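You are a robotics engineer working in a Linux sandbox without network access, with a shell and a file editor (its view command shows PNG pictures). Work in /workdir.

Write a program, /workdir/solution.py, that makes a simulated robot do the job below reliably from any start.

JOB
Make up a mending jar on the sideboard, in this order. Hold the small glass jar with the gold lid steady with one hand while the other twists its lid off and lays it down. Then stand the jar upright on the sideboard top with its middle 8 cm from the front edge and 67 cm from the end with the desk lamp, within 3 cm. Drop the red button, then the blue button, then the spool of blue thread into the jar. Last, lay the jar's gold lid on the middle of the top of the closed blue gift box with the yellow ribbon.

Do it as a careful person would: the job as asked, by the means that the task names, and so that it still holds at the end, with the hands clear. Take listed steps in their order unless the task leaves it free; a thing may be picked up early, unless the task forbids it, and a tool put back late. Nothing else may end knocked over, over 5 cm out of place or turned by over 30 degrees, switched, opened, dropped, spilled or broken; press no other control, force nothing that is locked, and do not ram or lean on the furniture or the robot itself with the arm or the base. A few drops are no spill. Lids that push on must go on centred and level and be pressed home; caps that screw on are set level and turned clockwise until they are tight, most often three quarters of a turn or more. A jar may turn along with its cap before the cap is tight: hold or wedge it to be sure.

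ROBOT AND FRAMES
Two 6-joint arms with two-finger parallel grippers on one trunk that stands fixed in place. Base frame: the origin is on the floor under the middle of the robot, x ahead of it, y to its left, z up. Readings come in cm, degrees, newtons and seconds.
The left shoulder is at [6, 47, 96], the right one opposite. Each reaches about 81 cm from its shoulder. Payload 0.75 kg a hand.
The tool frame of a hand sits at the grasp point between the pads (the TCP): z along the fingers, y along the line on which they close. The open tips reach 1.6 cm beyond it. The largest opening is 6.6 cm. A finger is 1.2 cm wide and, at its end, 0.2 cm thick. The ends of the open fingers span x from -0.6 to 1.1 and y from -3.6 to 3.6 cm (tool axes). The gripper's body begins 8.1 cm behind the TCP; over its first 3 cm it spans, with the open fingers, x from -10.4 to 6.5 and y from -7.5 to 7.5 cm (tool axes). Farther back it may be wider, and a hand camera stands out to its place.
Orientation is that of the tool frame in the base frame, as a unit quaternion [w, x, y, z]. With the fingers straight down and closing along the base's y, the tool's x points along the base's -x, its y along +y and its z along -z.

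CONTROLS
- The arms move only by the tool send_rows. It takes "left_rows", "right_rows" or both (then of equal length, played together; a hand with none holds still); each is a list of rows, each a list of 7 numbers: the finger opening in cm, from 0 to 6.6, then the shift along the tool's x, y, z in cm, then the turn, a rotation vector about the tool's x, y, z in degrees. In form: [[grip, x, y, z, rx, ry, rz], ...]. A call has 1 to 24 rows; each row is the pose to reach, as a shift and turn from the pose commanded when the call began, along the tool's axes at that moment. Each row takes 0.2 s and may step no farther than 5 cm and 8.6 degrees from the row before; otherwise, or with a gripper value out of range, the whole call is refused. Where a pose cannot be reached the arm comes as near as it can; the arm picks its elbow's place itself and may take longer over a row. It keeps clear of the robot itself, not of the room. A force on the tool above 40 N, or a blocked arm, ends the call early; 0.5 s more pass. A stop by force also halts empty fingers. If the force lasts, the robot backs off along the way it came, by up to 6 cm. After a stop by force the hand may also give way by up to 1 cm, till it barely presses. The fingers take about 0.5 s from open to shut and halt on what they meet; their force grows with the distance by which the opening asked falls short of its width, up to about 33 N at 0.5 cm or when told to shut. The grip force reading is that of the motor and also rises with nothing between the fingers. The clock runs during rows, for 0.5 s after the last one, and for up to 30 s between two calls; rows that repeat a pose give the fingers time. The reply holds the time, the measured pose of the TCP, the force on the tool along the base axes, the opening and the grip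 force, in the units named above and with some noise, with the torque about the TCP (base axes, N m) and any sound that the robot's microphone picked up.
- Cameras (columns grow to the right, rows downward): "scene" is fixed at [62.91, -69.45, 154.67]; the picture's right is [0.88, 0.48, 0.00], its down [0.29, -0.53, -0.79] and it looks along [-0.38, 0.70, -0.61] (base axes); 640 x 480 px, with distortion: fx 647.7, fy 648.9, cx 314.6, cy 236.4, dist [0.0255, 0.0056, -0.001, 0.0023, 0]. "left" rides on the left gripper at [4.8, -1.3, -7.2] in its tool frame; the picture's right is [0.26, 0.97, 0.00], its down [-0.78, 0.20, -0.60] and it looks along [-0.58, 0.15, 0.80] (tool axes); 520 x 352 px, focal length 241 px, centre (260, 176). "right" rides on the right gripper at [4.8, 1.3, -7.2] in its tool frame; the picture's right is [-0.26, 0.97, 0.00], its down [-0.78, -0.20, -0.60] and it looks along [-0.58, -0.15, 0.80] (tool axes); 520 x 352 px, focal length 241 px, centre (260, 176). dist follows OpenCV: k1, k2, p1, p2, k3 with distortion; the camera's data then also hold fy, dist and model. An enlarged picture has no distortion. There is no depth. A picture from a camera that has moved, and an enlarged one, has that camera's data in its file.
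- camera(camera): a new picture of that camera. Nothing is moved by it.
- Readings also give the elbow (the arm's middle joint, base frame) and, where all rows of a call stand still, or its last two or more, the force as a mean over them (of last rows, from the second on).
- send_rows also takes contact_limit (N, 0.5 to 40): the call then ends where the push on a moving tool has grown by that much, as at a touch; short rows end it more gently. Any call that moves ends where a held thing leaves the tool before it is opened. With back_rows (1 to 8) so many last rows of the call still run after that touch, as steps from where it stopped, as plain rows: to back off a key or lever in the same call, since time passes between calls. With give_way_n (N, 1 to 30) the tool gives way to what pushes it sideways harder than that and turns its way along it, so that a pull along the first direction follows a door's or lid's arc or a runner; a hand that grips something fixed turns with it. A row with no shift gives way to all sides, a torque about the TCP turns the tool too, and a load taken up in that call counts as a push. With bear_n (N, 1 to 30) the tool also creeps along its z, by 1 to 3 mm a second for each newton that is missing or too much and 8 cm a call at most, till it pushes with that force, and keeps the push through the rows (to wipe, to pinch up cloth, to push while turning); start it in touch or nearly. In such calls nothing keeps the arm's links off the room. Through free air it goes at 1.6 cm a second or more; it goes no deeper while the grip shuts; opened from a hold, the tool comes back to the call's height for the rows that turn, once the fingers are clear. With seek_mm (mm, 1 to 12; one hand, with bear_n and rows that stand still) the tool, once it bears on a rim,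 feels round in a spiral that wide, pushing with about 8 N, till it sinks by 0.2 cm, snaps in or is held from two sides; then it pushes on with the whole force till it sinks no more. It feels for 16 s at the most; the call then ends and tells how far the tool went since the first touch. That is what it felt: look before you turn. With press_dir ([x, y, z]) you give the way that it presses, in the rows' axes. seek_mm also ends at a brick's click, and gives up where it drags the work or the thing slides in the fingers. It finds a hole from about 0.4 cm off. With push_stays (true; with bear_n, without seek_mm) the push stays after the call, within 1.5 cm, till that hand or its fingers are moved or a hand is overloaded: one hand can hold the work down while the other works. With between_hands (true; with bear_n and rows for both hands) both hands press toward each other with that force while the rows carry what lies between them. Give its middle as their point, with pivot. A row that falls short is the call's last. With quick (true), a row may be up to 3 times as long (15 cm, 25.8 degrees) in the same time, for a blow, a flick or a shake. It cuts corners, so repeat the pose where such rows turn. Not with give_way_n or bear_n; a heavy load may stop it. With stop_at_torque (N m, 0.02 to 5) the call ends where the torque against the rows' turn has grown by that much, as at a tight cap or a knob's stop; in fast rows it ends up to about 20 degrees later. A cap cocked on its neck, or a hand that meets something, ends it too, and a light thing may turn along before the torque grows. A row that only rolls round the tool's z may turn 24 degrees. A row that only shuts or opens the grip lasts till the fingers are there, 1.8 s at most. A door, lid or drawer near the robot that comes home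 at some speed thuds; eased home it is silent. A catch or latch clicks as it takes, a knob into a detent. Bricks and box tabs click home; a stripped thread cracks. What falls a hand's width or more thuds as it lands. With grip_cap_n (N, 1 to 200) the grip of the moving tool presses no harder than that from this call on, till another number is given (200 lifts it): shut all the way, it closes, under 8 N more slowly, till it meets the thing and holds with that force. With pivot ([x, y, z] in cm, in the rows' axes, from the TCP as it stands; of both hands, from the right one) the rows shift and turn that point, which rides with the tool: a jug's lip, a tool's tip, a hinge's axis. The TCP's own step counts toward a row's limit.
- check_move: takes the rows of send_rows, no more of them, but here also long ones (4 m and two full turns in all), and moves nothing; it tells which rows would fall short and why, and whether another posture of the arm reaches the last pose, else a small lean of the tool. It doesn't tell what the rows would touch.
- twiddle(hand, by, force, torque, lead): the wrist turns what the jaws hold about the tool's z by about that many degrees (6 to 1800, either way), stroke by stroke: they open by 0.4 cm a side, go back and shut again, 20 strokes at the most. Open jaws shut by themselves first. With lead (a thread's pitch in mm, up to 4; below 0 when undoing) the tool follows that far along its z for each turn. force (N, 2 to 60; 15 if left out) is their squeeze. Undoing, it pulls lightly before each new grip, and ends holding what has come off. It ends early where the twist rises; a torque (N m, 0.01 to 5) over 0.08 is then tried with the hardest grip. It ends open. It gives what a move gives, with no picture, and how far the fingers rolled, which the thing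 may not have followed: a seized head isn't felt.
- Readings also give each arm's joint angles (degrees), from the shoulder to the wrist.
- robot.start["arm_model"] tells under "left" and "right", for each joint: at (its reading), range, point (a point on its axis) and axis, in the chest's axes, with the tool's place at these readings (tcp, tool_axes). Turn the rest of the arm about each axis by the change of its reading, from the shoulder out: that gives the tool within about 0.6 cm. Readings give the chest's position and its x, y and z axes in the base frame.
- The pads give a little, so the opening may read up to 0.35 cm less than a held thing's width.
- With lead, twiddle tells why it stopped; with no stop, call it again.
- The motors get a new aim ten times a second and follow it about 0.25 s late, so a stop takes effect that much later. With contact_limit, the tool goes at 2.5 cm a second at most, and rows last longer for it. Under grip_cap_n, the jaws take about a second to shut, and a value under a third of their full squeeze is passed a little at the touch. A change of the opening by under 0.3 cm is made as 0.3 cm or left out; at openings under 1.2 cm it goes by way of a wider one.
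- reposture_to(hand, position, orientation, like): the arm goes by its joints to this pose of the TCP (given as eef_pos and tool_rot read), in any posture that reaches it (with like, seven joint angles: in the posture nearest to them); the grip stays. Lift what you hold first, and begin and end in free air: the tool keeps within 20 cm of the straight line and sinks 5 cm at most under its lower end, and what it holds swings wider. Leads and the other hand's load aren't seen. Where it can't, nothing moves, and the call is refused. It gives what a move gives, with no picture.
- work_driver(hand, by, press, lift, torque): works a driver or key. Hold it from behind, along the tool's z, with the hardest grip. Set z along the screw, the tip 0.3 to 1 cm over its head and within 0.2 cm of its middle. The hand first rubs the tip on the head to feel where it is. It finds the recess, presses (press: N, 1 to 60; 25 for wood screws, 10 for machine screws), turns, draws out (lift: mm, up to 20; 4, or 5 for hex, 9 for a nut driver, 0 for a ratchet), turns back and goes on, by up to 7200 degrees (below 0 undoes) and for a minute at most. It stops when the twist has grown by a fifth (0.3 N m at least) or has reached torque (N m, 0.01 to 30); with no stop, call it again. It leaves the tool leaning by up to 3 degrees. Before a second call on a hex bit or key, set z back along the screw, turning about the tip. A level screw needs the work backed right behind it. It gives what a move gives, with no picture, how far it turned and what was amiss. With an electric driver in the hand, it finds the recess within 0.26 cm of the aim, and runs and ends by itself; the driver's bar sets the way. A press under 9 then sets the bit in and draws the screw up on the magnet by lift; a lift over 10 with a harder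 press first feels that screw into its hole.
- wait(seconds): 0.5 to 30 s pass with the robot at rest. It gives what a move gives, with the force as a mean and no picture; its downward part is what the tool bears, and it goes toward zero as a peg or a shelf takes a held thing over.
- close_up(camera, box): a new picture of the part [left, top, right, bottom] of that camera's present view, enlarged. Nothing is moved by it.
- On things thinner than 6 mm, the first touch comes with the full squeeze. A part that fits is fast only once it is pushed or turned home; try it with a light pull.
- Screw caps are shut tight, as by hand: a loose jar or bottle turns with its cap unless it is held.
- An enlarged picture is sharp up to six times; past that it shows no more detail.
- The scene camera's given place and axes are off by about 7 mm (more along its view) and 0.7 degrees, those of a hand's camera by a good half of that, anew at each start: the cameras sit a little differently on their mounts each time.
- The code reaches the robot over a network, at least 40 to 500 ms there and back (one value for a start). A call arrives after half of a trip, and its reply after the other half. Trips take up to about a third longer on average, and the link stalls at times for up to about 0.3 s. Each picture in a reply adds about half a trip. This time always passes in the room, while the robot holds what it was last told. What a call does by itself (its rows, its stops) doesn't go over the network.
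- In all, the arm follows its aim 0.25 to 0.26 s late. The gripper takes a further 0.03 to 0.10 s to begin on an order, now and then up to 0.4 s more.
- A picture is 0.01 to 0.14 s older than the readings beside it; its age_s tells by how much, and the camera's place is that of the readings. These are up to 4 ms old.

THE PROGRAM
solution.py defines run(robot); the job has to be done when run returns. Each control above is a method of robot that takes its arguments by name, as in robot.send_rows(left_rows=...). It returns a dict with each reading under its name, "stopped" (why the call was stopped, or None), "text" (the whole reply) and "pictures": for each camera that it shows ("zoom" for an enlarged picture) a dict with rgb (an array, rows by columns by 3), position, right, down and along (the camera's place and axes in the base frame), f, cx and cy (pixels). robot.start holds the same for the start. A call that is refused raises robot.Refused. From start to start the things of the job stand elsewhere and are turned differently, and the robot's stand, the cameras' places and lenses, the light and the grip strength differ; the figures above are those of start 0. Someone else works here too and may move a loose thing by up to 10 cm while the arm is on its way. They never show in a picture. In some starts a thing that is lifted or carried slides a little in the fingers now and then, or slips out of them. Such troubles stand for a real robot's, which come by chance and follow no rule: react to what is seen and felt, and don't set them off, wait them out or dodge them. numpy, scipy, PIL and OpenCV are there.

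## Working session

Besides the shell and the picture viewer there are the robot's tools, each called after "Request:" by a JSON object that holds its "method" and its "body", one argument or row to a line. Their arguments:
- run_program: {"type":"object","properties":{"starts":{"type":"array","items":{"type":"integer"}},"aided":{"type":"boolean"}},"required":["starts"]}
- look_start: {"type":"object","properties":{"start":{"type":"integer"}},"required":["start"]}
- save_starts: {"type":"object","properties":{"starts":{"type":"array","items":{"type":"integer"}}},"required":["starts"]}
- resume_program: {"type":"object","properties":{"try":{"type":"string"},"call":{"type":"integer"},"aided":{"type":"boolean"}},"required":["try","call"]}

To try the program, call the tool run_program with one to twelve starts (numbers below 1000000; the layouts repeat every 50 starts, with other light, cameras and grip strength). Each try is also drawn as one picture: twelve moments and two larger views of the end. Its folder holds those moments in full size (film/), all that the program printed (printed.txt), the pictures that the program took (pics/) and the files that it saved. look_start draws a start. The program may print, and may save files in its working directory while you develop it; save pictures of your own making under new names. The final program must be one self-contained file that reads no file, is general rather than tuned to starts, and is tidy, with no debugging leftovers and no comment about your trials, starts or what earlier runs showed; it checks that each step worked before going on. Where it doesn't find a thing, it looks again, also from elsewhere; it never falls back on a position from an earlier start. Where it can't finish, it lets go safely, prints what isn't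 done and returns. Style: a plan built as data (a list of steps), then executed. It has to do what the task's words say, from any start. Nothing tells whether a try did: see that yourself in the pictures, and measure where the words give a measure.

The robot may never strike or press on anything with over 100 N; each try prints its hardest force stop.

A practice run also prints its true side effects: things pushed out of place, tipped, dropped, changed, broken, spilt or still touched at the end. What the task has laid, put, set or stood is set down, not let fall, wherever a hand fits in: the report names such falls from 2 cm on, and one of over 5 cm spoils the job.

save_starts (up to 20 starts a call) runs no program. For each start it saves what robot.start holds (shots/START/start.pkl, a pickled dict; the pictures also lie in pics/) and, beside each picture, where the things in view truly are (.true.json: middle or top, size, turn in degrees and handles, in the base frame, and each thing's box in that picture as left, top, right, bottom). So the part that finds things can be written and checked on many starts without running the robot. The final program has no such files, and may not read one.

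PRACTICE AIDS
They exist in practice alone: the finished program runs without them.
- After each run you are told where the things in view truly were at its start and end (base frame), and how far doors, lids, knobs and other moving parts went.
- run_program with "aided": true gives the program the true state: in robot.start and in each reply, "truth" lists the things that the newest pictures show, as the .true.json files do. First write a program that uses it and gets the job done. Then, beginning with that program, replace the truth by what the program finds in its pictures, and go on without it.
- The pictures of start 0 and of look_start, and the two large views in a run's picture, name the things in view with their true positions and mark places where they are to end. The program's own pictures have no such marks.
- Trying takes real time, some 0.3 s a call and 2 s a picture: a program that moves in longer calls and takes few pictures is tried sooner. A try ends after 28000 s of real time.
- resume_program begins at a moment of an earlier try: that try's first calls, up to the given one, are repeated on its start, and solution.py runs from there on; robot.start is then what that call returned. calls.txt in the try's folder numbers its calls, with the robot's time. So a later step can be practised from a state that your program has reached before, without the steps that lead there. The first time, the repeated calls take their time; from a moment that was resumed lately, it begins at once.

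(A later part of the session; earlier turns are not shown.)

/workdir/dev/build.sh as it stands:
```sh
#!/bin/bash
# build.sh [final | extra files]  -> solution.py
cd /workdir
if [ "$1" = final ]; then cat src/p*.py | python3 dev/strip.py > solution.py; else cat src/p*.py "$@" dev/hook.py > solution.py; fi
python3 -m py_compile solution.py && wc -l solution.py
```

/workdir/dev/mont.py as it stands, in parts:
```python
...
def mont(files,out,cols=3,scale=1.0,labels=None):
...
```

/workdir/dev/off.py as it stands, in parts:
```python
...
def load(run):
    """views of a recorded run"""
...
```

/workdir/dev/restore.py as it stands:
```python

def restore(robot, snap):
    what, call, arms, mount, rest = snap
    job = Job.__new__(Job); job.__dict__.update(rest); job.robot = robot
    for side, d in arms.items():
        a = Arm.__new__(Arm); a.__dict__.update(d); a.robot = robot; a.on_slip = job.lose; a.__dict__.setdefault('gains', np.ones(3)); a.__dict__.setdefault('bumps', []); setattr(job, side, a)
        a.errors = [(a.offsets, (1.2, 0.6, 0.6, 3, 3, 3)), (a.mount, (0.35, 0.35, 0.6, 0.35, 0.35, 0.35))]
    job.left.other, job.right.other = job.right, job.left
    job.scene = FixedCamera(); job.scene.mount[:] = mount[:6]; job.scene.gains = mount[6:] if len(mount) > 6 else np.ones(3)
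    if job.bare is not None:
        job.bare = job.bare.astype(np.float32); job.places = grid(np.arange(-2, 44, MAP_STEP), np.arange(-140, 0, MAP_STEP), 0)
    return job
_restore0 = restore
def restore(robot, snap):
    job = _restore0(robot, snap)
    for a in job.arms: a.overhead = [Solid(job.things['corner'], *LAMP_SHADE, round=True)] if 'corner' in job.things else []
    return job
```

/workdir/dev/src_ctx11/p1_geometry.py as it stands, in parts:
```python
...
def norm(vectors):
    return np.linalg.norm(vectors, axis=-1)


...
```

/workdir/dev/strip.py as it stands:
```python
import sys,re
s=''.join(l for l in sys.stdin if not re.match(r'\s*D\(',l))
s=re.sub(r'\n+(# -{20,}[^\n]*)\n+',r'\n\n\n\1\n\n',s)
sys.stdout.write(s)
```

Request:
{"method": "run_program", "body": {
  "starts": [40,41,42,43,44,45,46,47,48,49],
  "aided": false
}}

```text
start 40: the program ran to its end; ended at 481 s after 312 calls; force stops 0; side effects: none; picture: runs/055_start40/film.png
truly, at the start (base frame, cm): small honey jar middle [50.0, 18.0, 95.5], turned -90.0 degrees; sideboard top top [54.8, 1.0, 80.0], turned -90.0 degrees; coat button middle [51.2, 4.3, 80.2], turned -39.0 degrees; jar small top [50.0, 18.0, 92.7], turned -90.0 degrees; coat button middle [43.5, -15.5, 80.2], turned 166.0 degrees; thread spool middle [39.9, -2.1, 82.1], turned -45.0 degrees; small honey jar lid middle [50.0, 18.0, 98.2], turned -90.0 degrees; gift box lid middle [50.0, 18.0, 89.7], turned -90.0 degrees; one pound fifty till key middle [46.0, -47.0, 93.4], slid to -0.0 (shut 0.0, open 0.4); fifty pence till key middle [46.0, -41.4, 93.4], slid to -0.0 (shut 0.0, open 0.4); clear till key middle [46.0, -52.6, 93.4], slid to -0.0 (shut 0.0, open 0.4); twenty pence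 till key middle [46.0, -35.8, 93.4], slid to -0.0 (shut 0.0, open 0.4); cash till key middle [46.0, -58.2, 93.4], slid to -0.0 (shut 0.0, open 0.4); shop till middle [53.0, -47.0, 90.2], turned -90.0 degrees; till drawer middle [47.6, -47.0, 83.2], slid to 0.0 (shut 0.0, open 15.0); gift box middle [50.0, 18.0, 84.8], turned -90.0 degrees
truly, at the end (base frame, cm): small honey jar middle [42.4, 4.7, 83.2], turned -110.0 degrees; sideboard top top [54.8, 1.0, 80.0], turned -90.0 degrees; coat button middle [42.5, 4.8, 80.6], turned 11.0 degrees; jar small top [42.4, 4.7, 80.4], turned -110.0 degrees; coat button middle [42.7, 5.0, 81.1], turned 178.0 degrees; thread spool middle [42.4, 4.6, 83.5], turned -44.0 degrees; small honey jar lid middle [50.0, 17.9, 92.9], turned 49.0 degrees; gift box lid middle [50.0, 18.0, 89.7], turned -90.0 degrees; twenty pence till key middle [46.0, -35.8, 93.4], slid to -0.0 (shut 0.0, open 0.4); fifty pence till key middle [46.0, -41.4, 93.4], slid to -0.0 (shut 0.0, open 0.4); one pound fifty till key middle [46.0, -47.0, 93.4], slid to -0.0 (shut 0.0, open 0.4); clear till key middle [46.0, -52.6, 93.4], slid to -0.0 (shut 0.0, open 0.4); coin middle [39.0, -23.0, 80.1], turned -90.0 degrees
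truly, parts that move: one pound fifty till key slides from 0 (shut) to 4 (open) mm: -0 at the start, -0 to -0 on the way, -0 at the end; fifty pence till key slides from 0 (shut) to 4 (open) mm: -0 at the start, -0 to -0 on the way, -0 at the end; clear till key slides from 0 (shut) to 4 (open) mm: -0 at the start, -0 to -0 on the way, -0 at the end; twenty pence till key slides from 0 (shut) to 4 (open) mm: -0 at the start, -0 to -0 on the way, -0 at the end; cash till key slides from 0 (shut) to 4 (open) mm: -0 at the start, -0 to -0 on the way, -0 at the end; till drawer slides from 0 (shut) to 150 (open) mm: 0 at the start, 0 to 0 on the way, 0 at the end; desk lamp switch slides from 0 (shut) to 2 (open) mm: -0 at the start, -0 to -0 on the way, -0 at the end; cash box key turns from 0 (shut) to 90 (open) degrees: 0 at the start, 0 to 0 on the way, 0 at the end

start 41: the simulator could not run this start; take another

start 42: the program ran to its end; ended at 596 s after 341 calls; force stops 0; side effects: none; picture: runs/055_start42/film.png
truly, at the start (base frame, cm): small honey jar middle [50.0, 13.0, 95.5], turned -90.0 degrees; sideboard top top [54.8, -4.0, 80.0], turned -90.0 degrees; coat button middle [47.8, -0.7, 80.2], turned -140.0 degrees; jar small top [50.0, 13.0, 92.7], turned -90.0 degrees; coat button middle [50.6, -20.6, 80.2], turned 65.0 degrees; thread spool middle [37.1, -13.3, 82.1], turned -177.0 degrees; small honey jar lid middle [50.0, 13.0, 98.2], turned -90.0 degrees; gift box lid middle [50.0, 13.0, 89.7], turned -90.0 degrees; gift box middle [50.0, 13.0, 84.8], turned -90.0 degrees; coin middle [41.0, -16.0, 80.1], turned -90.0 degrees; coin middle [39.0, -20.0, 80.1], turned -90.0 degrees; coin middle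 [41.0, -24.0, 80.1], turned -90.0 degrees; twenty pence till key middle [46.0, -40.8, 93.4], slid to -0.0 (shut 0.0, open 0.4); coin middle [39.0, -28.0, 80.1], turned -90.0 degrees; cash box key middle [53.9, -13.1, 83.6], turned to 0.0 degrees (shut 0.0, open 90.0)
truly, at the end (base frame, cm): small honey jar middle [42.1, -1.4, 83.2], turned -51.0 degrees; sideboard top top [54.8, -4.0, 80.0], turned -90.0 degrees; coat button middle [42.2, -1.5, 80.6], turned -150.0 degrees; jar small top [42.1, -1.4, 80.4], turned -51.0 degrees; coat button middle [42.3, -1.2, 81.1], turned 86.0 degrees; thread spool middle [41.7, -1.6, 83.5], turned -175.0 degrees; small honey jar lid middle [50.0, 12.6, 92.9], turned 114.0 degrees; gift box lid middle [50.0, 13.0, 89.7], turned -90.0 degrees; twenty pence till key middle [46.0, -40.8, 93.4], slid to -0.0 (shut 0.0, open 0.4); fifty pence till key middle [46.0, -46.4, 93.4], slid to -0.0 (shut 0.0, open 0.4); one pound fifty till key middle [46.0, -52.0, 93.4], slid to -0.0 (shut 0.0, open 0.4); coin middle [39.0, -28.0, 80.1], turned -90.0 degrees; coin middle [39.0, -20.0, 80.1], turned -90.0 degrees; coin middle [41.0, -24.0, 80.1], turned -90.0 degrees
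truly, parts that move: twenty pence till key slides from 0 (shut) to 4 (open) mm: -0 at the start, -0 to -0 on the way, -0 at the end; cash box key turns from 0 (shut) to 90 (open) degrees: 0 at the start, 0 to 0 on the way, 0 at the end; fifty pence till key slides from 0 (shut) to 4 (open) mm: -0 at the start, -0 to -0 on the way, -0 at the end; desk lamp switch slides from 0 (shut) to 2 (open) mm: -0 at the start, -0 to -0 on the way, -0 at the end; cash box lid turns from 0 (shut) to 105 (open) degrees: -0 at the start, -0 to -0 on the way, -0 at the end; one pound fifty till key slides from 0 (shut) to 4 (open) mm: -0 at the start, -0 to -0 on the way, -0 at the end; top sideboard drawer slides from 0 (shut) to 308 (open) mm: 0 at the start, 0 to 0 on the way, 0 at the end; till drawer slides from 0 (shut) to 150 (open) mm: 0 at the start, 0 to 0 on the way, 0 at the end

start 43: the program ran to its end; ended at 673 s after 355 calls; force stops 0; side effects: none; picture: runs/055_start43/film.png
truly, at the start (base frame, cm): small honey jar middle [45.0, 13.0, 95.5], turned -90.0 degrees; sideboard top top [49.8, -4.0, 80.0], turned -90.0 degrees; jar small top [45.0, 13.0, 92.7], turned -90.0 degrees; coat button middle [43.8, 1.1, 80.2], turned -78.0 degrees; thread spool middle [46.2, -6.3, 82.1], turned 13.0 degrees; small honey jar lid middle [45.0, 13.0, 98.2], turned -90.0 degrees; gift box lid middle [45.0, 13.0, 89.7], turned -90.0 degrees; fifty pence till key middle [41.0, -46.4, 93.4], slid to -0.0 (shut 0.0, open 0.4); one pound fifty till key middle [41.0, -52.0, 93.4], slid to -0.0 (shut 0.0, open 0.4); twenty pence till key middle [41.0, -40.8, 93.4], slid to -0.0 (shut 0.0, open 0.4); clear till key middle [41.0, -57.6, 93.4],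 slid to -0.0 (shut 0.0, open 0.4); cash till key middle [41.0, -63.2, 93.4], slid to -0.0 (shut 0.0, open 0.4); shop till middle [48.0, -52.0, 90.2], turned -90.0 degrees; till drawer middle [42.6, -52.0, 83.2], slid to 0.0 (shut 0.0, open 15.0); gift box middle [45.0, 13.0, 84.8], turned -90.0 degrees; coin middle [34.0, -28.0, 80.1], turned -90.0 degrees
truly, at the end (base frame, cm): small honey jar middle [37.0, -1.5, 83.2], turned -108.0 degrees; sideboard top top [49.8, -4.0, 80.0], turned -90.0 degrees; coat button middle [37.1, -1.8, 80.6], turned 55.0 degrees; jar small top [37.0, -1.5, 80.4], turned -108.0 degrees; coat button middle [37.8, -1.1, 81.1], turned -98.0 degrees; thread spool middle [36.7, -1.9, 83.5], turned 50.0 degrees; small honey jar lid middle [45.3, 13.1, 92.9], turned -124.0 degrees; gift box lid middle [45.1, 13.0, 89.7], turned -90.0 degrees; twenty pence till key middle [41.0, -40.8, 93.4], slid to -0.0 (shut 0.0, open 0.4); fifty pence till key middle [41.0, -46.4, 93.4], slid to -0.0 (shut 0.0, open 0.4); one pound fifty till key middle [41.0, -52.0, 93.4], slid to -0.0 (shut 0.0, open 0.4); coin middle [34.0, -28.0, 80.1], turned -90.0 degrees; coin middle [36.0, -24.0, 80.1], turned -90.0 degrees; coin middle [34.0, -20.0, 80.1], turned -90.0 degrees; coin middle [36.0, -16.0, 80.1], turned -90.0 degrees
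truly, parts that move: fifty pence till key slides from 0 (shut) to 4 (open) mm: -0 at the start, -0 to -0 on the way, -0 at the end; one pound fifty till key slides from 0 (shut) to 4 (open) mm: -0 at the start, -0 to -0 on the way, -0 at the end; twenty pence till key slides from 0 (shut) to 4 (open) mm: -0 at the start, -0 to -0 on the way, -0 at the end; clear till key slides from 0 (shut) to 4 (open) mm: -0 at the start, -0 to -0 on the way, -0 at the end; cash till key slides from 0 (shut) to 4 (open) mm: -0 at the start, -0 to -0 on the way, -0 at the end; till drawer slides from 0 (shut) to 150 (open) mm: 0 at the start, 0 to 0 on the way, 0 at the end; desk lamp switch slides from 0 (shut) to 2 (open) mm: -0 at the start, -0 to -0 on the way, -0 at the end; cash box key turns from 0 (shut) to 90 (open) degrees: 0 at the start, 0 to 0 on the way, 0 at the end

start 44: the program ran to its end; ended at 518 s after 313 calls; force stops 0; side effects: none; picture: runs/055_start44/film.png
truly, at the start (base frame, cm): small honey jar middle [45.0, 13.0, 95.5], turned -90.0 degrees; sideboard top top [49.8, -4.0, 80.0], turned -90.0 degrees; coat button middle [45.4, 2.2, 80.2], turned -27.0 degrees; jar small top [45.0, 13.0, 92.7], turned -90.0 degrees; coat button middle [39.8, -20.2, 80.2], turned 175.0 degrees; thread spool middle [36.2, -7.4, 82.1], turned -53.0 degrees; small honey jar lid middle [45.0, 13.0, 98.2], turned -90.0 degrees; gift box lid middle [45.0, 13.0, 89.7], turned -90.0 degrees; fifty pence till key middle [41.0, -46.4, 93.4], slid to -0.0 (shut 0.0, open 0.4); one pound fifty till key middle [41.0, -52.0, 93.4], slid to -0.0 (shut 0.0, open 0.4); twenty pence till key middle [41.0, -40.8, 93.4], slid to -0.0 (shut 0.0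, open 0.4); clear till key middle [41.0, -57.6, 93.4], slid to -0.0 (shut 0.0, open 0.4); cash till key middle [41.0, -63.2, 93.4], slid to -0.0 (shut 0.0, open 0.4); shop till middle [48.0, -52.0, 90.2], turned -90.0 degrees; till drawer middle [42.6, -52.0, 83.2], slid to 0.0 (shut 0.0, open 15.0); gift box middle [45.0, 13.0, 84.8], turned -90.0 degrees
truly, at the end (base frame, cm): small honey jar middle [37.1, -1.2, 83.2], turned -50.0 degrees; sideboard top top [49.8, -4.0, 80.0], turned -90.0 degrees; coat button middle [37.3, -1.2, 80.6], turned -46.0 degrees; jar small top [37.1, -1.2, 80.4], turned -50.0 degrees; thread spool middle [37.4, -0.8, 83.5], turned -54.0 degrees; small honey jar lid middle [45.3, 12.5, 92.9], turned 121.0 degrees; gift box lid middle [45.1, 12.9, 89.7], turned -90.0 degrees; twenty pence till key middle [41.0, -40.8, 93.4], slid to -0.0 (shut 0.0, open 0.4); fifty pence till key middle [41.0, -46.4, 93.4], slid to -0.0 (shut 0.0, open 0.4); one pound fifty till key middle [41.0, -52.0, 93.4], slid to -0.0 (shut 0.0, open 0.4); coin middle [34.0, -28.0, 80.1], turned -90.0 degrees; coin middle [36.0, -24.0, 80.1], turned -90.0 degrees; coin middle [34.0, -20.0, 80.1], turned -90.0 degrees; coin middle [36.0, -16.0, 80.1], turned -90.0 degrees
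truly, parts that move: fifty pence till key slides from 0 (shut) to 4 (open) mm: -0 at the start, -0 to -0 on the way, -0 at the end; one pound fifty till key slides from 0 (shut) to 4 (open) mm: -0 at the start, -0 to -0 on the way, -0 at the end; twenty pence till key slides from 0 (shut) to 4 (open) mm: -0 at the start, -0 to -0 on the way, -0 at the end; clear till key slides from 0 (shut) to 4 (open) mm: -0 at the start, -0 to -0 on the way, -0 at the end; cash till key slides from 0 (shut) to 4 (open) mm: -0 at the start, -0 to -0 on the way, -0 at the end; till drawer slides from 0 (shut) to 150 (open) mm: 0 at the start, 0 to 0 on the way, 0 at the end; desk lamp switch slides from 0 (shut) to 2 (open) mm: -0 at the start, -0 to -0 on the way, -0 at the end; cash box key turns from 0 (shut) to 90 (open) degrees: 0 at the start, 0 to 0 on the way, 0 at the end
drop the blue button into the jar: the blue button has been moved

start 45: the program ran to its end; ended at 637 s after 321 calls; force stops 0; side effects: none; picture: runs/055_start45/film.png
truly, at the start (base frame, cm): small honey jar middle [45.0, 13.0, 95.5], turned -90.0 degrees; coat button middle [43.8, 3.5, 80.2], turned 85.0 degrees; jar small top [45.0, 13.0, 92.7], turned -90.0 degrees; coat button middle [31.4, -0.8, 80.2], turned 5.0 degrees; thread spool middle [32.8, -16.6, 82.1], turned -105.0 degrees; small honey jar lid middle [45.0, 13.0, 98.2], turned -90.0 degrees; gift box lid middle [45.0, 13.0, 89.7], turned -90.0 degrees; fifty pence till key middle [41.0, -46.4, 93.4], slid to -0.0 (shut 0.0, open 0.4); one pound fifty till key middle [41.0, -52.0, 93.4], slid to -0.0 (shut 0.0, open 0.4); twenty pence till key middle [41.0, -40.8, 93.4], slid to -0.0 (shut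 0.0, open 0.4); clear till key middle [41.0, -57.6, 93.4], slid to -0.0 (shut 0.0, open 0.4); cash till key middle [41.0, -63.2, 93.4], slid to -0.0 (shut 0.0, open 0.4); shop till middle [48.0, -52.0, 90.2], turned -90.0 degrees; till drawer middle [42.6, -52.0, 83.2], slid to 0.0 (shut 0.0, open 15.0); gift box middle [45.0, 13.0, 84.8], turned -90.0 degrees; coin middle [34.0, -28.0, 80.1], turned -90.0 degrees
truly, at the end (base frame, cm): small honey jar middle [38.2, -1.2, 83.2], turned -60.0 degrees; sideboard top top [49.8, -4.0, 80.0], turned -90.0 degrees; coat button middle [38.4, -1.2, 80.6], turned 95.0 degrees; jar small top [38.2, -1.2, 80.4], turned -60.0 degrees; coat button middle [37.6, -1.9, 81.1], turned 9.0 degrees; thread spool middle [38.1, -1.4, 83.5], turned -95.0 degrees; small honey jar lid middle [45.2, 12.9, 92.9], turned 59.0 degrees; gift box lid middle [45.1, 12.9, 89.7], turned -90.0 degrees; twenty pence till key middle [41.0, -40.8, 93.4], slid to -0.0 (shut 0.0, open 0.4); fifty pence till key middle [41.0, -46.4, 93.4], slid to -0.0 (shut 0.0, open 0.4); one pound fifty till key middle [41.0, -52.0, 93.4], slid to -0.0 (shut 0.0, open 0.4); coin middle [34.0, -28.0, 80.1], turned -90.0 degrees; coin middle [36.0, -24.0, 80.1], turned -90.0 degrees; coin middle [34.0, -20.0, 80.1], turned -90.0 degrees; coin middle [36.0, -16.0, 80.1], turned -90.0 degrees
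truly, parts that move: fifty pence till key slides from 0 (shut) to 4 (open) mm: -0 at the start, -0 to -0 on the way, -0 at the end; one pound fifty till key slides from 0 (shut) to 4 (open) mm: -0 at the start, -0 to -0 on the way, -0 at the end; twenty pence till key slides from 0 (shut) to 4 (open) mm: -0 at the start, -0 to -0 on the way, -0 at the end; clear till key slides from 0 (shut) to 4 (open) mm: -0 at the start, -0 to -0 on the way, -0 at the end; cash till key slides from 0 (shut) to 4 (open) mm: -0 at the start, -0 to -0 on the way, -0 at the end; till drawer slides from 0 (shut) to 150 (open) mm: 0 at the start, 0 to 0 on the way, 0 at the end; desk lamp switch slides from 0 (shut) to 2 (open) mm: -0 at the start, -0 to -0 on the way, -0 at the end; cash box key turns from 0 (shut) to 90 (open) degrees: 0 at the start, 0 to 0 on the way, 0 at the end

start 46: the program ran to its end; ended at 694 s after 354 calls; force stops 0; side effects: none; picture: runs/055_start46/film.png
truly, at the start (base frame, cm): small honey jar middle [50.0, 8.0, 95.5], turned -90.0 degrees; sideboard top top [54.8, -9.0, 80.0], turned -90.0 degrees; coat button middle [53.7, -2.2, 80.2], turned -57.0 degrees; jar small top [50.0, 8.0, 92.7], turned -90.0 degrees; coat button middle [39.0, -14.5, 80.2], turned -146.0 degrees; thread spool middle [50.2, -22.8, 82.1], turned 78.0 degrees; small honey jar lid middle [50.0, 8.0, 98.2], turned -90.0 degrees; gift box lid middle [50.0, 8.0, 89.7], turned -90.0 degrees; desk lamp middle [55.1, 49.0, 102.8], turned -90.0 degrees; coin middle [41.0, -21.0, 80.1], turned -90.0 degrees; coin middle [39.0, -25.0, 80.1], turned -90.0 degrees; coin middle [41.0, -29.0, 80.1], turned -90.0 degrees; cash box key middle [53.9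, -18.1, 83.6], turned to 0.0 degrees (shut 0.0, open 90.0)
truly, at the end (base frame, cm): small honey jar middle [42.0, -6.2, 83.2], turned -110.0 degrees; sideboard top top [54.8, -9.0, 80.0], turned -90.0 degrees; jar small top [42.0, -6.2, 80.4], turned -110.0 degrees; coat button middle [42.0, -6.3, 81.1], turned -140.0 degrees; thread spool middle [42.3, -6.5, 83.5], turned 75.0 degrees; small honey jar lid middle [50.2, 7.4, 92.9], turned 43.0 degrees; gift box lid middle [50.1, 7.9, 89.7], turned -90.0 degrees; twenty pence till key middle [46.0, -45.8, 93.4], slid to -0.0 (shut 0.0, open 0.4); fifty pence till key middle [46.0, -51.4, 93.4], slid to -0.0 (shut 0.0, open 0.4); coin middle [39.0, -33.0, 80.1], turned -90.0 degrees; coin middle [39.0, -25.0, 80.1], turned -90.0 degrees; coin middle [41.0, -29.0, 80.1], turned -90.0 degrees; coin middle [41.0, -21.0, 80.1], turned -90.0 degrees
truly, parts that move: cash box key turns from 0 (shut) to 90 (open) degrees: 0 at the start, 0 to 0 on the way, 0 at the end; twenty pence till key slides from 0 (shut) to 4 (open) mm: -0 at the start, -0 to -0 on the way, -0 at the end; one pound fifty till key slides from 0 (shut) to 4 (open) mm: -0 at the start, -0 to -0 on the way, -0 at the end; desk lamp switch slides from 0 (shut) to 2 (open) mm: -0 at the start, -0 to -0 on the way, -0 at the end; fifty pence till key slides from 0 (shut) to 4 (open) mm: -0 at the start, -0 to -0 on the way, -0 at the end; cash box lid turns from 0 (shut) to 105 (open) degrees: -0 at the start, -0 to -0 on the way, -0 at the end; top sideboard drawer slides from 0 (shut) to 308 (open) mm: 0 at the start, 0 to 0 on the way, 0 at the end; till drawer slides from 0 (shut) to 150 (open) mm: 0 at the start, 0 to 0 on the way, 0 at the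 end
drop the spool into the jar: the spool has been moved

start 47: the program ran to its end; ended at 381 s after 251 calls; force stops 0; side effects: none; picture: runs/055_start47/film.png
truly, at the start (base frame, cm): small honey jar middle [50.0, 8.0, 95.5], turned -90.0 degrees; sideboard top top [54.8, -9.0, 80.0], turned -90.0 degrees; coat button middle [49.9, -6.6, 80.2], turned -98.0 degrees; jar small top [50.0, 8.0, 92.7], turned -90.0 degrees; coat button middle [43.4, -17.6, 80.2], turned 165.0 degrees; thread spool middle [35.4, -8.1, 82.1], turned -109.0 degrees; small honey jar lid middle [50.0, 8.0, 98.2], turned -90.0 degrees; gift box lid middle [50.0, 8.0, 89.7], turned -90.0 degrees; desk lamp middle [55.1, 49.0, 102.8], turned -90.0 degrees; coin middle [41.0, -21.0, 80.1], turned -90.0 degrees; coin middle [39.0, -25.0, 80.1], turned -90.0 degrees; cash box key middle [53.9, -18.1, 83.6], turned to 0.0 degrees (shut 0.0, open 90.0); coin middle [41.0, -29.0, 80.1], turned -90.0 degrees; gift box middle [50.0, 8.0, 84.8], turned -90.0 degrees
truly, at the end (base frame, cm): small honey jar middle [42.0, -6.2, 83.2], turned -119.0 degrees; sideboard top top [54.8, -9.0, 80.0], turned -90.0 degrees; jar small top [42.0, -6.2, 80.4], turned -119.0 degrees; coat button middle [42.1, -6.2, 81.1], turned 174.0 degrees; thread spool middle [42.3, -6.5, 83.5], turned -105.0 degrees; small honey jar lid middle [50.1, 8.1, 92.9], turned 100.0 degrees; gift box lid middle [50.0, 8.0, 89.7], turned -90.0 degrees; twenty pence till key middle [46.0, -45.8, 93.4], slid to -0.0 (shut 0.0, open 0.4); fifty pence till key middle [46.0, -51.4, 93.4], slid to -0.0 (shut 0.0, open 0.4); coin middle [39.0, -33.0, 80.1], turned -90.0 degrees; coin middle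 [39.0, -25.0, 80.1], turned -90.0 degrees; coin middle [41.0, -29.0, 80.1], turned -90.0 degrees; one pound fifty till key middle [46.0, -57.0, 93.4], slid to -0.0 (shut 0.0, open 0.4); coin middle [41.0, -21.0, 80.1], turned -90.0 degrees
truly, parts that move: cash box key turns from 0 (shut) to 90 (open) degrees: 0 at the start, 0 to 0 on the way, 0 at the end; twenty pence till key slides from 0 (shut) to 4 (open) mm: -0 at the start, -0 to -0 on the way, -0 at the end; desk lamp switch slides from 0 (shut) to 2 (open) mm: -0 at the start, -0 to -0 on the way, -0 at the end; fifty pence till key slides from 0 (shut) to 4 (open) mm: -0 at the start, -0 to -0 on the way, -0 at the end; one pound fifty till key slides from 0 (shut) to 4 (open) mm: -0 at the start, -0 to -0 on the way, -0 at the end; cash box lid turns from 0 (shut) to 105 (open) degrees: -0 at the start, -0 to -0 on the way, -0 at the end; top sideboard drawer slides from 0 (shut) to 308 (open) mm: 0 at the start, 0 to 0 on the way, 0 at the end

start 48: the program ran to its end; ended at 442 s after 266 calls; force stops 0; side effects: none; picture: runs/055_start48/film.png
truly, at the start (base frame, cm): small honey jar middle [45.0, 8.0, 95.5], turned -90.0 degrees; sideboard top top [49.8, -9.0, 80.0], turned -90.0 degrees; coat button middle [39.9, -11.8, 80.2], turned 53.0 degrees; jar small top [45.0, 8.0, 92.7], turned -90.0 degrees; coat button middle [50.0, -2.1, 80.2], turned -150.0 degrees; thread spool middle [30.4, -10.8, 82.1], turned -123.0 degrees; small honey jar lid middle [45.0, 8.0, 98.2], turned -90.0 degrees; gift box lid middle [45.0, 8.0, 89.7], turned -90.0 degrees; gift box middle [45.0, 8.0, 84.8], turned -90.0 degrees; coin middle [36.0, -21.0, 80.1], turned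 -90.0 degrees; coin middle [34.0, -25.0, 80.1], turned -90.0 degrees; cash box key middle [48.9, -18.1, 83.6], turned to 0.0 degrees (shut 0.0, open 90.0); coin middle [36.0, -29.0, 80.1], turned -90.0 degrees; coin middle [34.0, -33.0, 80.1], turned -90.0 degrees; twenty pence till key middle [41.0, -45.8, 93.4], slid to -0.0 (shut 0.0, open 0.4); cash box lid middle [57.8, -18.0, 87.6], turned to -0.0 degrees (shut 0.0, open 105.0)
truly, at the end (base frame, cm): small honey jar middle [35.8, -5.7, 83.2], turned -124.0 degrees; sideboard top top [49.8, -9.0, 80.0], turned -90.0 degrees; coat button middle [35.9, -5.6, 80.6], turned -1.0 degrees; jar small top [35.8, -5.7, 80.4], turned -124.0 degrees; coat button middle [36.1, -4.7, 81.1], turned -152.0 degrees; thread spool middle [35.7, -5.6, 83.5], turned -123.0 degrees; small honey jar lid middle [45.3, 8.0, 92.9], turned -139.0 degrees; gift box lid middle [45.0, 8.0, 89.7], turned -90.0 degrees; twenty pence till key middle [41.0, -45.8, 93.4], slid to -0.0 (shut 0.0, open 0.4); fifty pence till key middle [41.0, -51.4, 93.4], slid to -0.0 (shut 0.0, open 0.4); coin middle [34.0, -33.0, 80.1], turned -90.0 degrees; coin middle [34.0, -25.0, 80.1], turned -90.0 degrees; coin middle [36.0, -29.0, 80.1], turned -90.0 degrees; one pound fifty till key middle [41.0, -57.0, 93.4], slid to -0.0 (shut 0.0, open 0.4); coin middle [36.0, -21.0, 80.1], turned -90.0 degrees; clear till key middle [41.0, -62.6, 93.4], slid to -0.0 (shut 0.0, open 0.4)
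truly, parts that move: cash box key turns from 0 (shut) to 90 (open) degrees: 0 at the start, 0 to 0 on the way, 0 at the end; twenty pence till key slides from 0 (shut) to 4 (open) mm: -0 at the start, -0 to -0 on the way, -0 at the end; cash box lid turns from 0 (shut) to 105 (open) degrees: -0 at the start, -0 to -0 on the way, -0 at the end; fifty pence till key slides from 0 (shut) to 4 (open) mm: -0 at the start, -0 to -0 on the way, -0 at the end; one pound fifty till key slides from 0 (shut) to 4 (open) mm: -0 at the start, -0 to -0 on the way, -0 at the end; clear till key slides from 0 (shut) to 4 (open) mm: -0 at the start, -0 to -0 on the way, -0 at the end; desk lamp switch slides from 0 (shut) to 2 (open) mm: -0 at the start, -0 to -0 on the way, -0 at the end; top sideboard drawer slides from 0 (shut) to 308 (open) mm: 0 at the start, 0 to 0 on the way, 0 at the end
drop the blue button into the jar: no hand can get at the blue button
drop the blue button into the jar: no hand can get at the blue button

start 49: the program ran to its end; ended at 535 s after 297 calls; force stops 0; side effects: none; picture: runs/055_start49/film.png
truly, at the start (base frame, cm): small honey jar middle [45.0, 18.0, 95.5], turned -90.0 degrees; coat button middle [44.8, -7.7, 80.2], turned -178.0 degrees; jar small top [45.0, 18.0, 92.7], turned -90.0 degrees; coat button middle [31.4, -8.5, 80.2], turned -122.0 degrees; thread spool middle [44.7, -14.7, 82.1], turned 1.0 degrees; small honey jar lid middle [45.0, 18.0, 98.2], turned -90.0 degrees; gift box lid middle [45.0, 18.0, 89.7], turned -90.0 degrees; one pound fifty till key middle [41.0, -47.0, 93.4], slid to -0.0 (shut 0.0, open 0.4); clear till key middle [41.0, -52.6, 93.4], slid to -0.0 (shut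 0.0, open 0.4); fifty pence till key middle [41.0, -41.4, 93.4], slid to -0.0 (shut 0.0, open 0.4); cash till key middle [41.0, -58.2, 93.4], slid to -0.0 (shut 0.0, open 0.4); twenty pence till key middle [41.0, -35.8, 93.4], slid to -0.0 (shut 0.0, open 0.4); shop till middle [48.0, -47.0, 90.2], turned -90.0 degrees; till drawer middle [42.6, -47.0, 83.2], slid to 0.0 (shut 0.0, open 15.0); gift box middle [45.0, 18.0, 84.8], turned -90.0 degrees; coin middle [34.0, -23.0, 80.1], turned -90.0 degrees
truly, at the end (base frame, cm): small honey jar middle [37.1, 4.2, 83.2], turned -40.0 degrees; sideboard top top [49.8, 1.0, 80.0], turned -90.0 degrees; coat button middle [37.4, 4.3, 80.6], turned -130.0 degrees; jar small top [37.1, 4.2, 80.4], turned -40.0 degrees; coat button middle [37.2, 4.0, 81.1], turned -110.0 degrees; thread spool middle [37.3, 4.4, 83.5], turned 13.0 degrees; small honey jar lid middle [45.3, 18.0, 92.9], turned 121.0 degrees; gift box lid middle [45.0, 18.0, 89.7], turned -90.0 degrees; twenty pence till key middle [41.0, -35.8, 93.4], slid to -0.0 (shut 0.0, open 0.4); fifty pence till key middle [41.0, -41.4, 93.4], slid to -0.0 (shut 0.0, open 0.4); one pound fifty till key middle [41.0, -47.0, 93.4], slid to -0.0 (shut 0.0, open 0.4); clear till key middle [41.0, -52.6, 93.4], slid to -0.0 (shut 0.0, open 0.4); coin middle [34.0, -23.0, 80.1], turned -90.0 degrees; coin middle [36.0, -19.0, 80.1], turned -90.0 degrees; coin middle [34.0, -15.0, 80.1], turned -90.0 degrees; till drawer middle [42.6, -47.0, 83.2], slid to 0.0 (shut 0.0, open 15.0)
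truly, parts that move: one pound fifty till key slides from 0 (shut) to 4 (open) mm: -0 at the start, -0 to -0 on the way, -0 at the end; clear till key slides from 0 (shut) to 4 (open) mm: -0 at the start, -0 to -0 on the way, -0 at the end; fifty pence till key slides from 0 (shut) to 4 (open) mm: -0 at the start, -0 to -0 on the way, -0 at the end; cash till key slides from 0 (shut) to 4 (open) mm: -0 at the start, -0 to -0 on the way, -0 at the end; twenty pence till key slides from 0 (shut) to 4 (open) mm: -0 at the start, -0 to -0 on the way, -0 at the end; till drawer slides from 0 (shut) to 150 (open) mm: 0 at the start, 0 to 0 on the way, 0 at the end; desk lamp switch slides from 0 (shut) to 2 (open) mm: -0 at the start, -0 to -0 on the way, -0 at the end; cash box key turns from 0 (shut) to 90 (open) degrees: 0 at the start, 0 to 0 on the way, 0 at the end
```

```bash
cd /workdir && for s in 44 46 47 48; do echo $s; ls runs/055_start$s; ls runs/055_start$s/pics | grep png | tail -22 | tr '\n' ' '; echo; done; cat dev/mont.py
```

```text
44
calls.txt
film
film.png
pics
printed.txt
solution.py
259_scene.png 263_right.png 269_right.png 272_right.png 280_right.png 283_right.png 284_scene.png 288_right.png 293_right.png 297_right.png 298_scene.png 307_right.png 310_right.png 317_left.png 318_scene.png 321_left.png 326_left.png 329_left.png 330_scene.png 338_left.png 341_left.png 343_scene.png 
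46
calls.txt
film
film.png
pics
printed.txt
solution.py
300_scene.png 303_right.png 314_right.png 318_right.png 326_right.png 329_right.png 330_scene.png 333_right.png 338_right.png 343_right.png 344_scene.png 351_right.png 354_right.png 360_left.png 361_scene.png 365_left.png 370_left.png 374_left.png 375_scene.png 384_left.png 387_left.png 389_scene.png 
47
calls.txt
film
film.png
pics
printed.txt
solution.py
181_right.png 185_right.png 186_scene.png 189_right.png 198_right.png 202_right.png 210_right.png 213_right.png 214_scene.png 217_right.png 227_right.png 231_right.png 239_right.png 242_right.png 243_scene.png 246_right.png 253_right.png 259_right.png 260_scene.png 273_right.png 276_right.png 279_scene.png 
48
calls.txt
film
film.png
pics
printed.txt
solution.py
208_right.png 211_right.png 212_scene.png 215_right.png 224_right.png 227_right.png 237_right.png 240_right.png 241_scene.png 244_right.png 249_right.png 252_right.png 260_right.png 264_right.png 265_scene.png 268_right.png 273_right.png 278_right.png 279_scene.png 289_right.png 292_right.png 294_scene.png 
import sys,cv2,numpy as np,glob
def mont(files,out,cols=3,scale=1.0,labels=None):
    ims=[]
    for i,f in enumerate(files):
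        im=cv2.imread(f) if isinstance(f,str) else f.copy()
        if scale!=1: im=cv2.resize(im,None,fx=scale,fy=scale,interpolation=cv2.INTER_AREA if scale<1 else cv2.INTER_CUBIC)
        l=labels[i] if labels else (f[-32:] if isinstance(f,str) else '')
        cv2.putText(im,str(l),(3,14),cv2.FONT_HERSHEY_SIMPLEX,0.45,(0,255,255),1)
        ims.append(im)
    h=max(i.shape[0] for i in ims);w=max(i.shape[1] for i in ims)
    rows=(len(ims)+cols-1)//cols
    M=np.zeros((rows*h,cols*w,3),np.uint8)
    for i,im in enumerate(ims):
        r,c=divmod(i,cols);M[r*h:r*h+im.shape[0],c*w:c*w+im.shape[1]]=im
    cv2.imwrite(out,M)
if __name__=='__main__':
    mont(sys.argv[4:],sys.argv[1],int(sys.argv[2]),float(sys.argv[3]))
```

View /workdir/runs/055_start48/film.png

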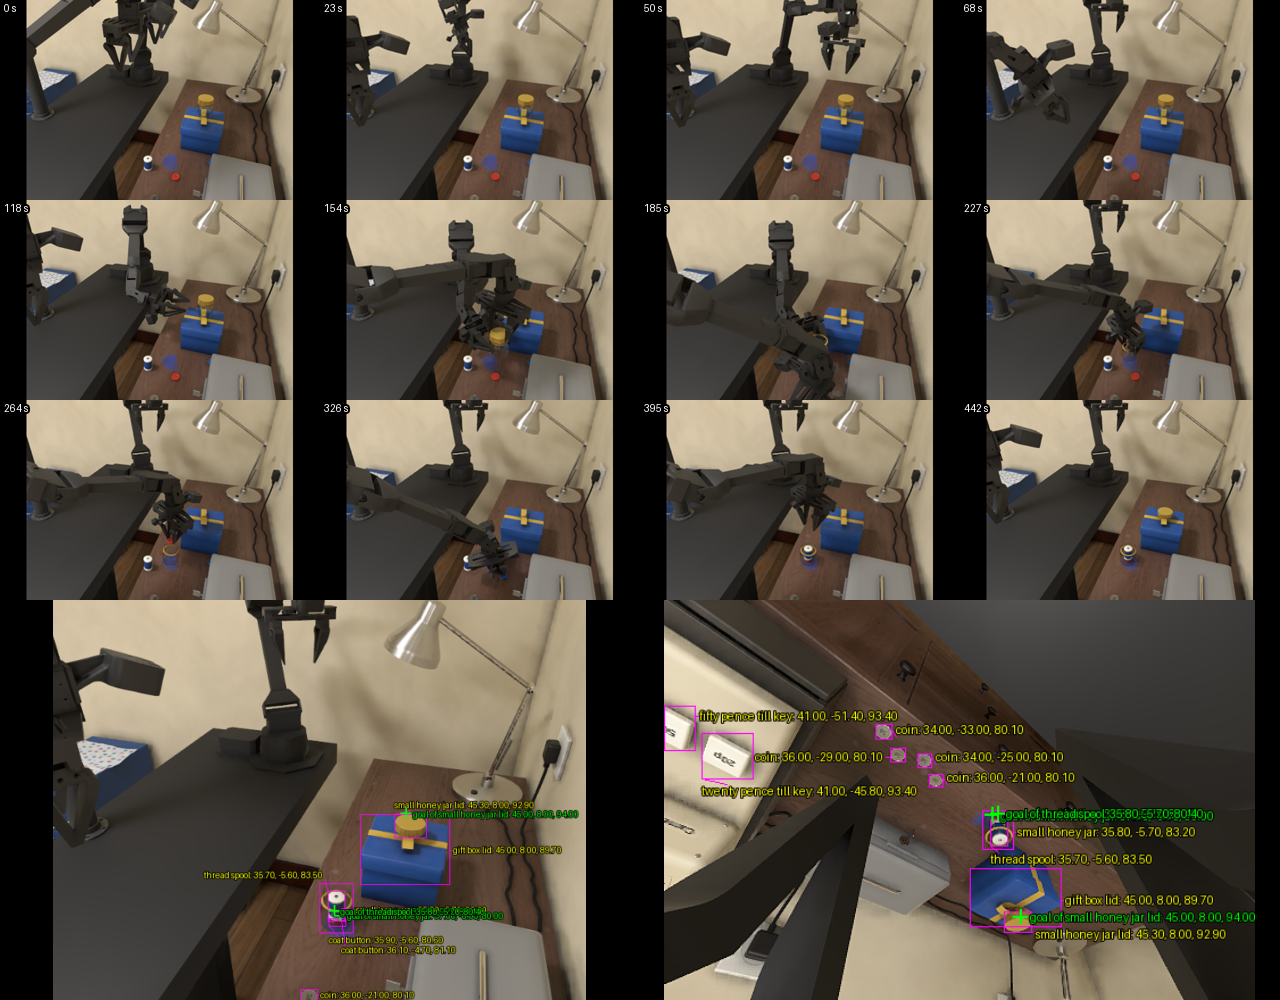

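```bash
cd /workdir && cat > dev/injar.py <<'E'
# injar.py RUN x y [RUN x y ...] : crops of the hand pictures taken close over the jar
import sys,glob,json,numpy as np,cv2
sys.path.insert(0,'/workdir/dev');from mont import mont
a=sys.argv[1:];ims=[];lab=[];N=8
for run,x,y in zip(a[::3],a[1::3],a[2::3]):
    p=np.array([float(x),float(y),83.0]);row=[]
    for f in sorted(glob.glob(f'/workdir/runs/{run}/pics/*.png')):
        if 'scene' in f: continue
        j=json.load(open(f[:-4]+'.json'));pos=np.array(j['position']);R=np.array([j['right'],j['down'],j['along']])
        l=R@(p-pos)
        if l[2]<3 or np.linalg.norm(l)>25.5 or np.linalg.norm((p-pos)[:2])>16: continue
        u,v=l[:2]/l[2]*j['f']+[j['cx'],j['cy']]
        im=cv2.copyMakeBorder(cv2.imread(f),200,200,200,200,0);u=int(u)+200;v=int(v)+200
        if not(200<u<720 and 200<v<552): continue
        row.append((im[v-75:v+75,u-75:u+75],run[-2:]+':'+f.split('/')[-1][:5]))
    row=row[-16:];row+=[(np.zeros((150,150,3),np.uint8),'')]*(16-len(row))
    ims+=[r[0] for r in row];lab+=[r[1] for r in row]
mont(ims,'/workdir/dev/injar.png',8,1.0,lab)
E
python3 dev/injar.py 055_start44 37.1 -1.2 055_start46 42 -6.2 055_start47 42 -6.2
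```

```text
(no output)
```

View /workdir/dev/injar.png

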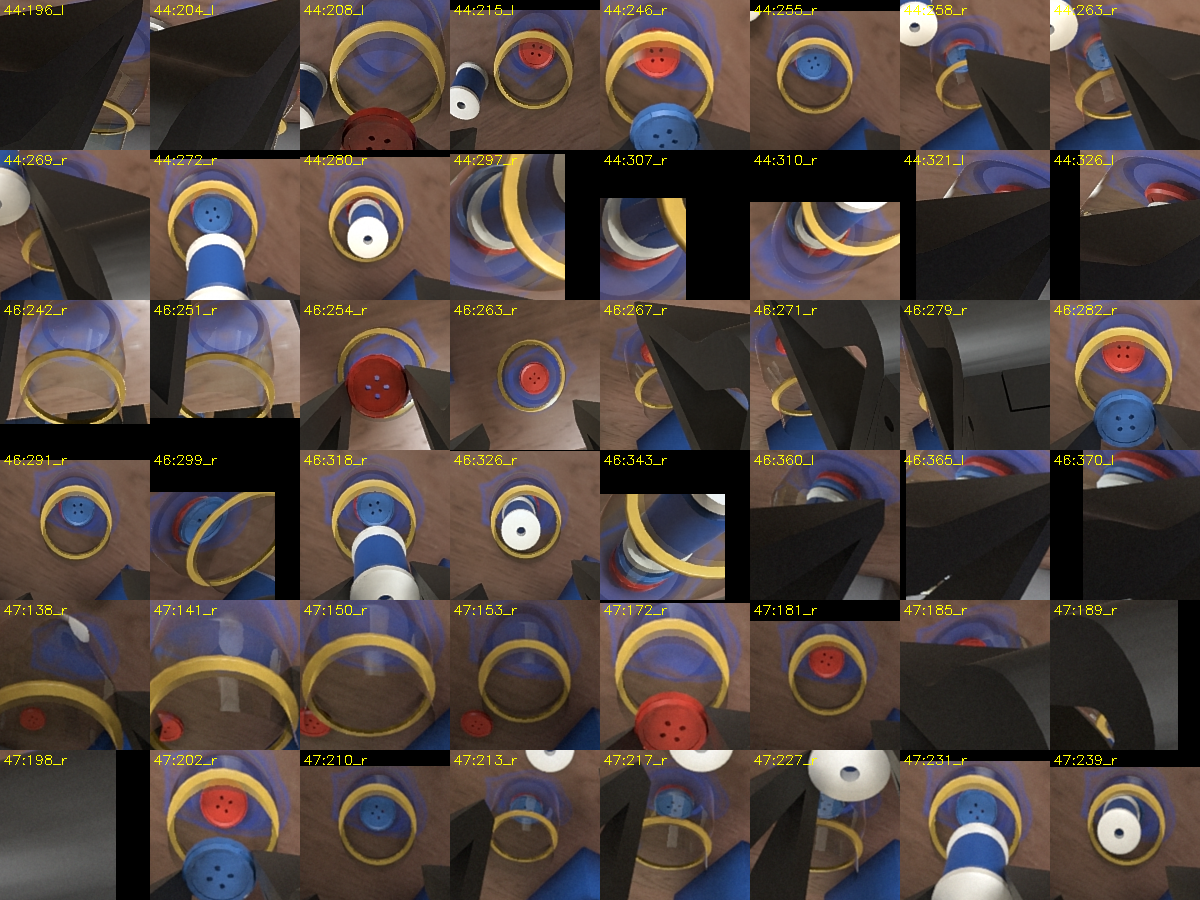

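```bash
cd /workdir; dev/build.sh; cat dev/off.py | head -60
```

```text
2099 solution.py
# offline harness
import sys,pickle,glob,json,os,time
sys.path.insert(0,'/workdir/dev'); from mont import mont; from truth import *
for f in sorted(glob.glob('/workdir/src/p*.py')): exec(compile(open(f).read(),f,'exec'))
np.set_printoptions(precision=2,suppress=True,linewidth=200)
class Fake:
    def __init__(s,st): s.start=st
def start_of(s): return pickle.load(open(f'/workdir/shots/{s}/start.pkl','rb'))
def draw(view,outs=(),pts=(),k=1.):
    im=cv2.resize(view.rgb[...,::-1],None,fx=k,fy=k,interpolation=cv2.INTER_CUBIC).copy()
    for o in outs:
        for u in o.pixels: cv2.circle(im,tuple(int(v) for v in (u*k-.5)*16),12,(0,255,0),-1,cv2.LINE_AA,4)
    for U in pts:
        for u in np.clip(U,-1e3,3e3): cv2.circle(im,tuple(int(v) for v in (u*k-.5)*16),12,(255,0,255),-1,cv2.LINE_AA,4)
    return im
def D(*a): print(*a)
def load(run):
    """views of a recorded run"""
    st,log=pickle.load(open(f'/workdir/runs/{run}/rec.pkl','rb'));rb=Fake(st)
    own={'left':Arm(rb,'left',None),'right':Arm(rb,'right',None),'scene':FixedCamera()}
    views=[View(st['pictures'][c],own[c]) for c in own]
    for v in views: v.call=0;v.truth=st.get('truth')
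    for i,(n,kw,r) in enumerate(log):
        if 'left_eef_pos' in r: own['left'].read(r);own['right'].read(r)
        for k,p in (r.get('pictures') or {}).items():
            v=View(p,own[kw['camera']]);v.call=i+1;v.truth=r.get('truth');views.append(v)
    return own,views,log
def TRUTH(n): return ''

def SNAP(*a): return ''
exec(open('/workdir/dev/restore.py').read())
def job_at(run,call=None):
    snaps=pickle.load(open(f'/workdir/runs/{run}/snaps.pkl','rb'))
    return restore(None,snaps[-1] if call is None else [s for s in snaps if s[1]==call][0])
def views_of(run):
    """job (last snapshot) and all views of a run, calibrated; view.call = call number"""
    job=job_at(run);st,log=pickle.load(open(f'/workdir/runs/{run}/rec.pkl','rb'));own={'left':job.left,'right':job.right,'scene':job.scene};views=[]
    for i,(n,kw,r) in enumerate(log):
        if 'left_eef_pos' in r: job.left.read(r);job.right.read(r)
        for k,p in (r.get('pictures') or {}).items():
            v=View(p,own[kw['camera']]);v.call=i+1;v.truth=r.get('truth');views.append(v)
    return job,views
```

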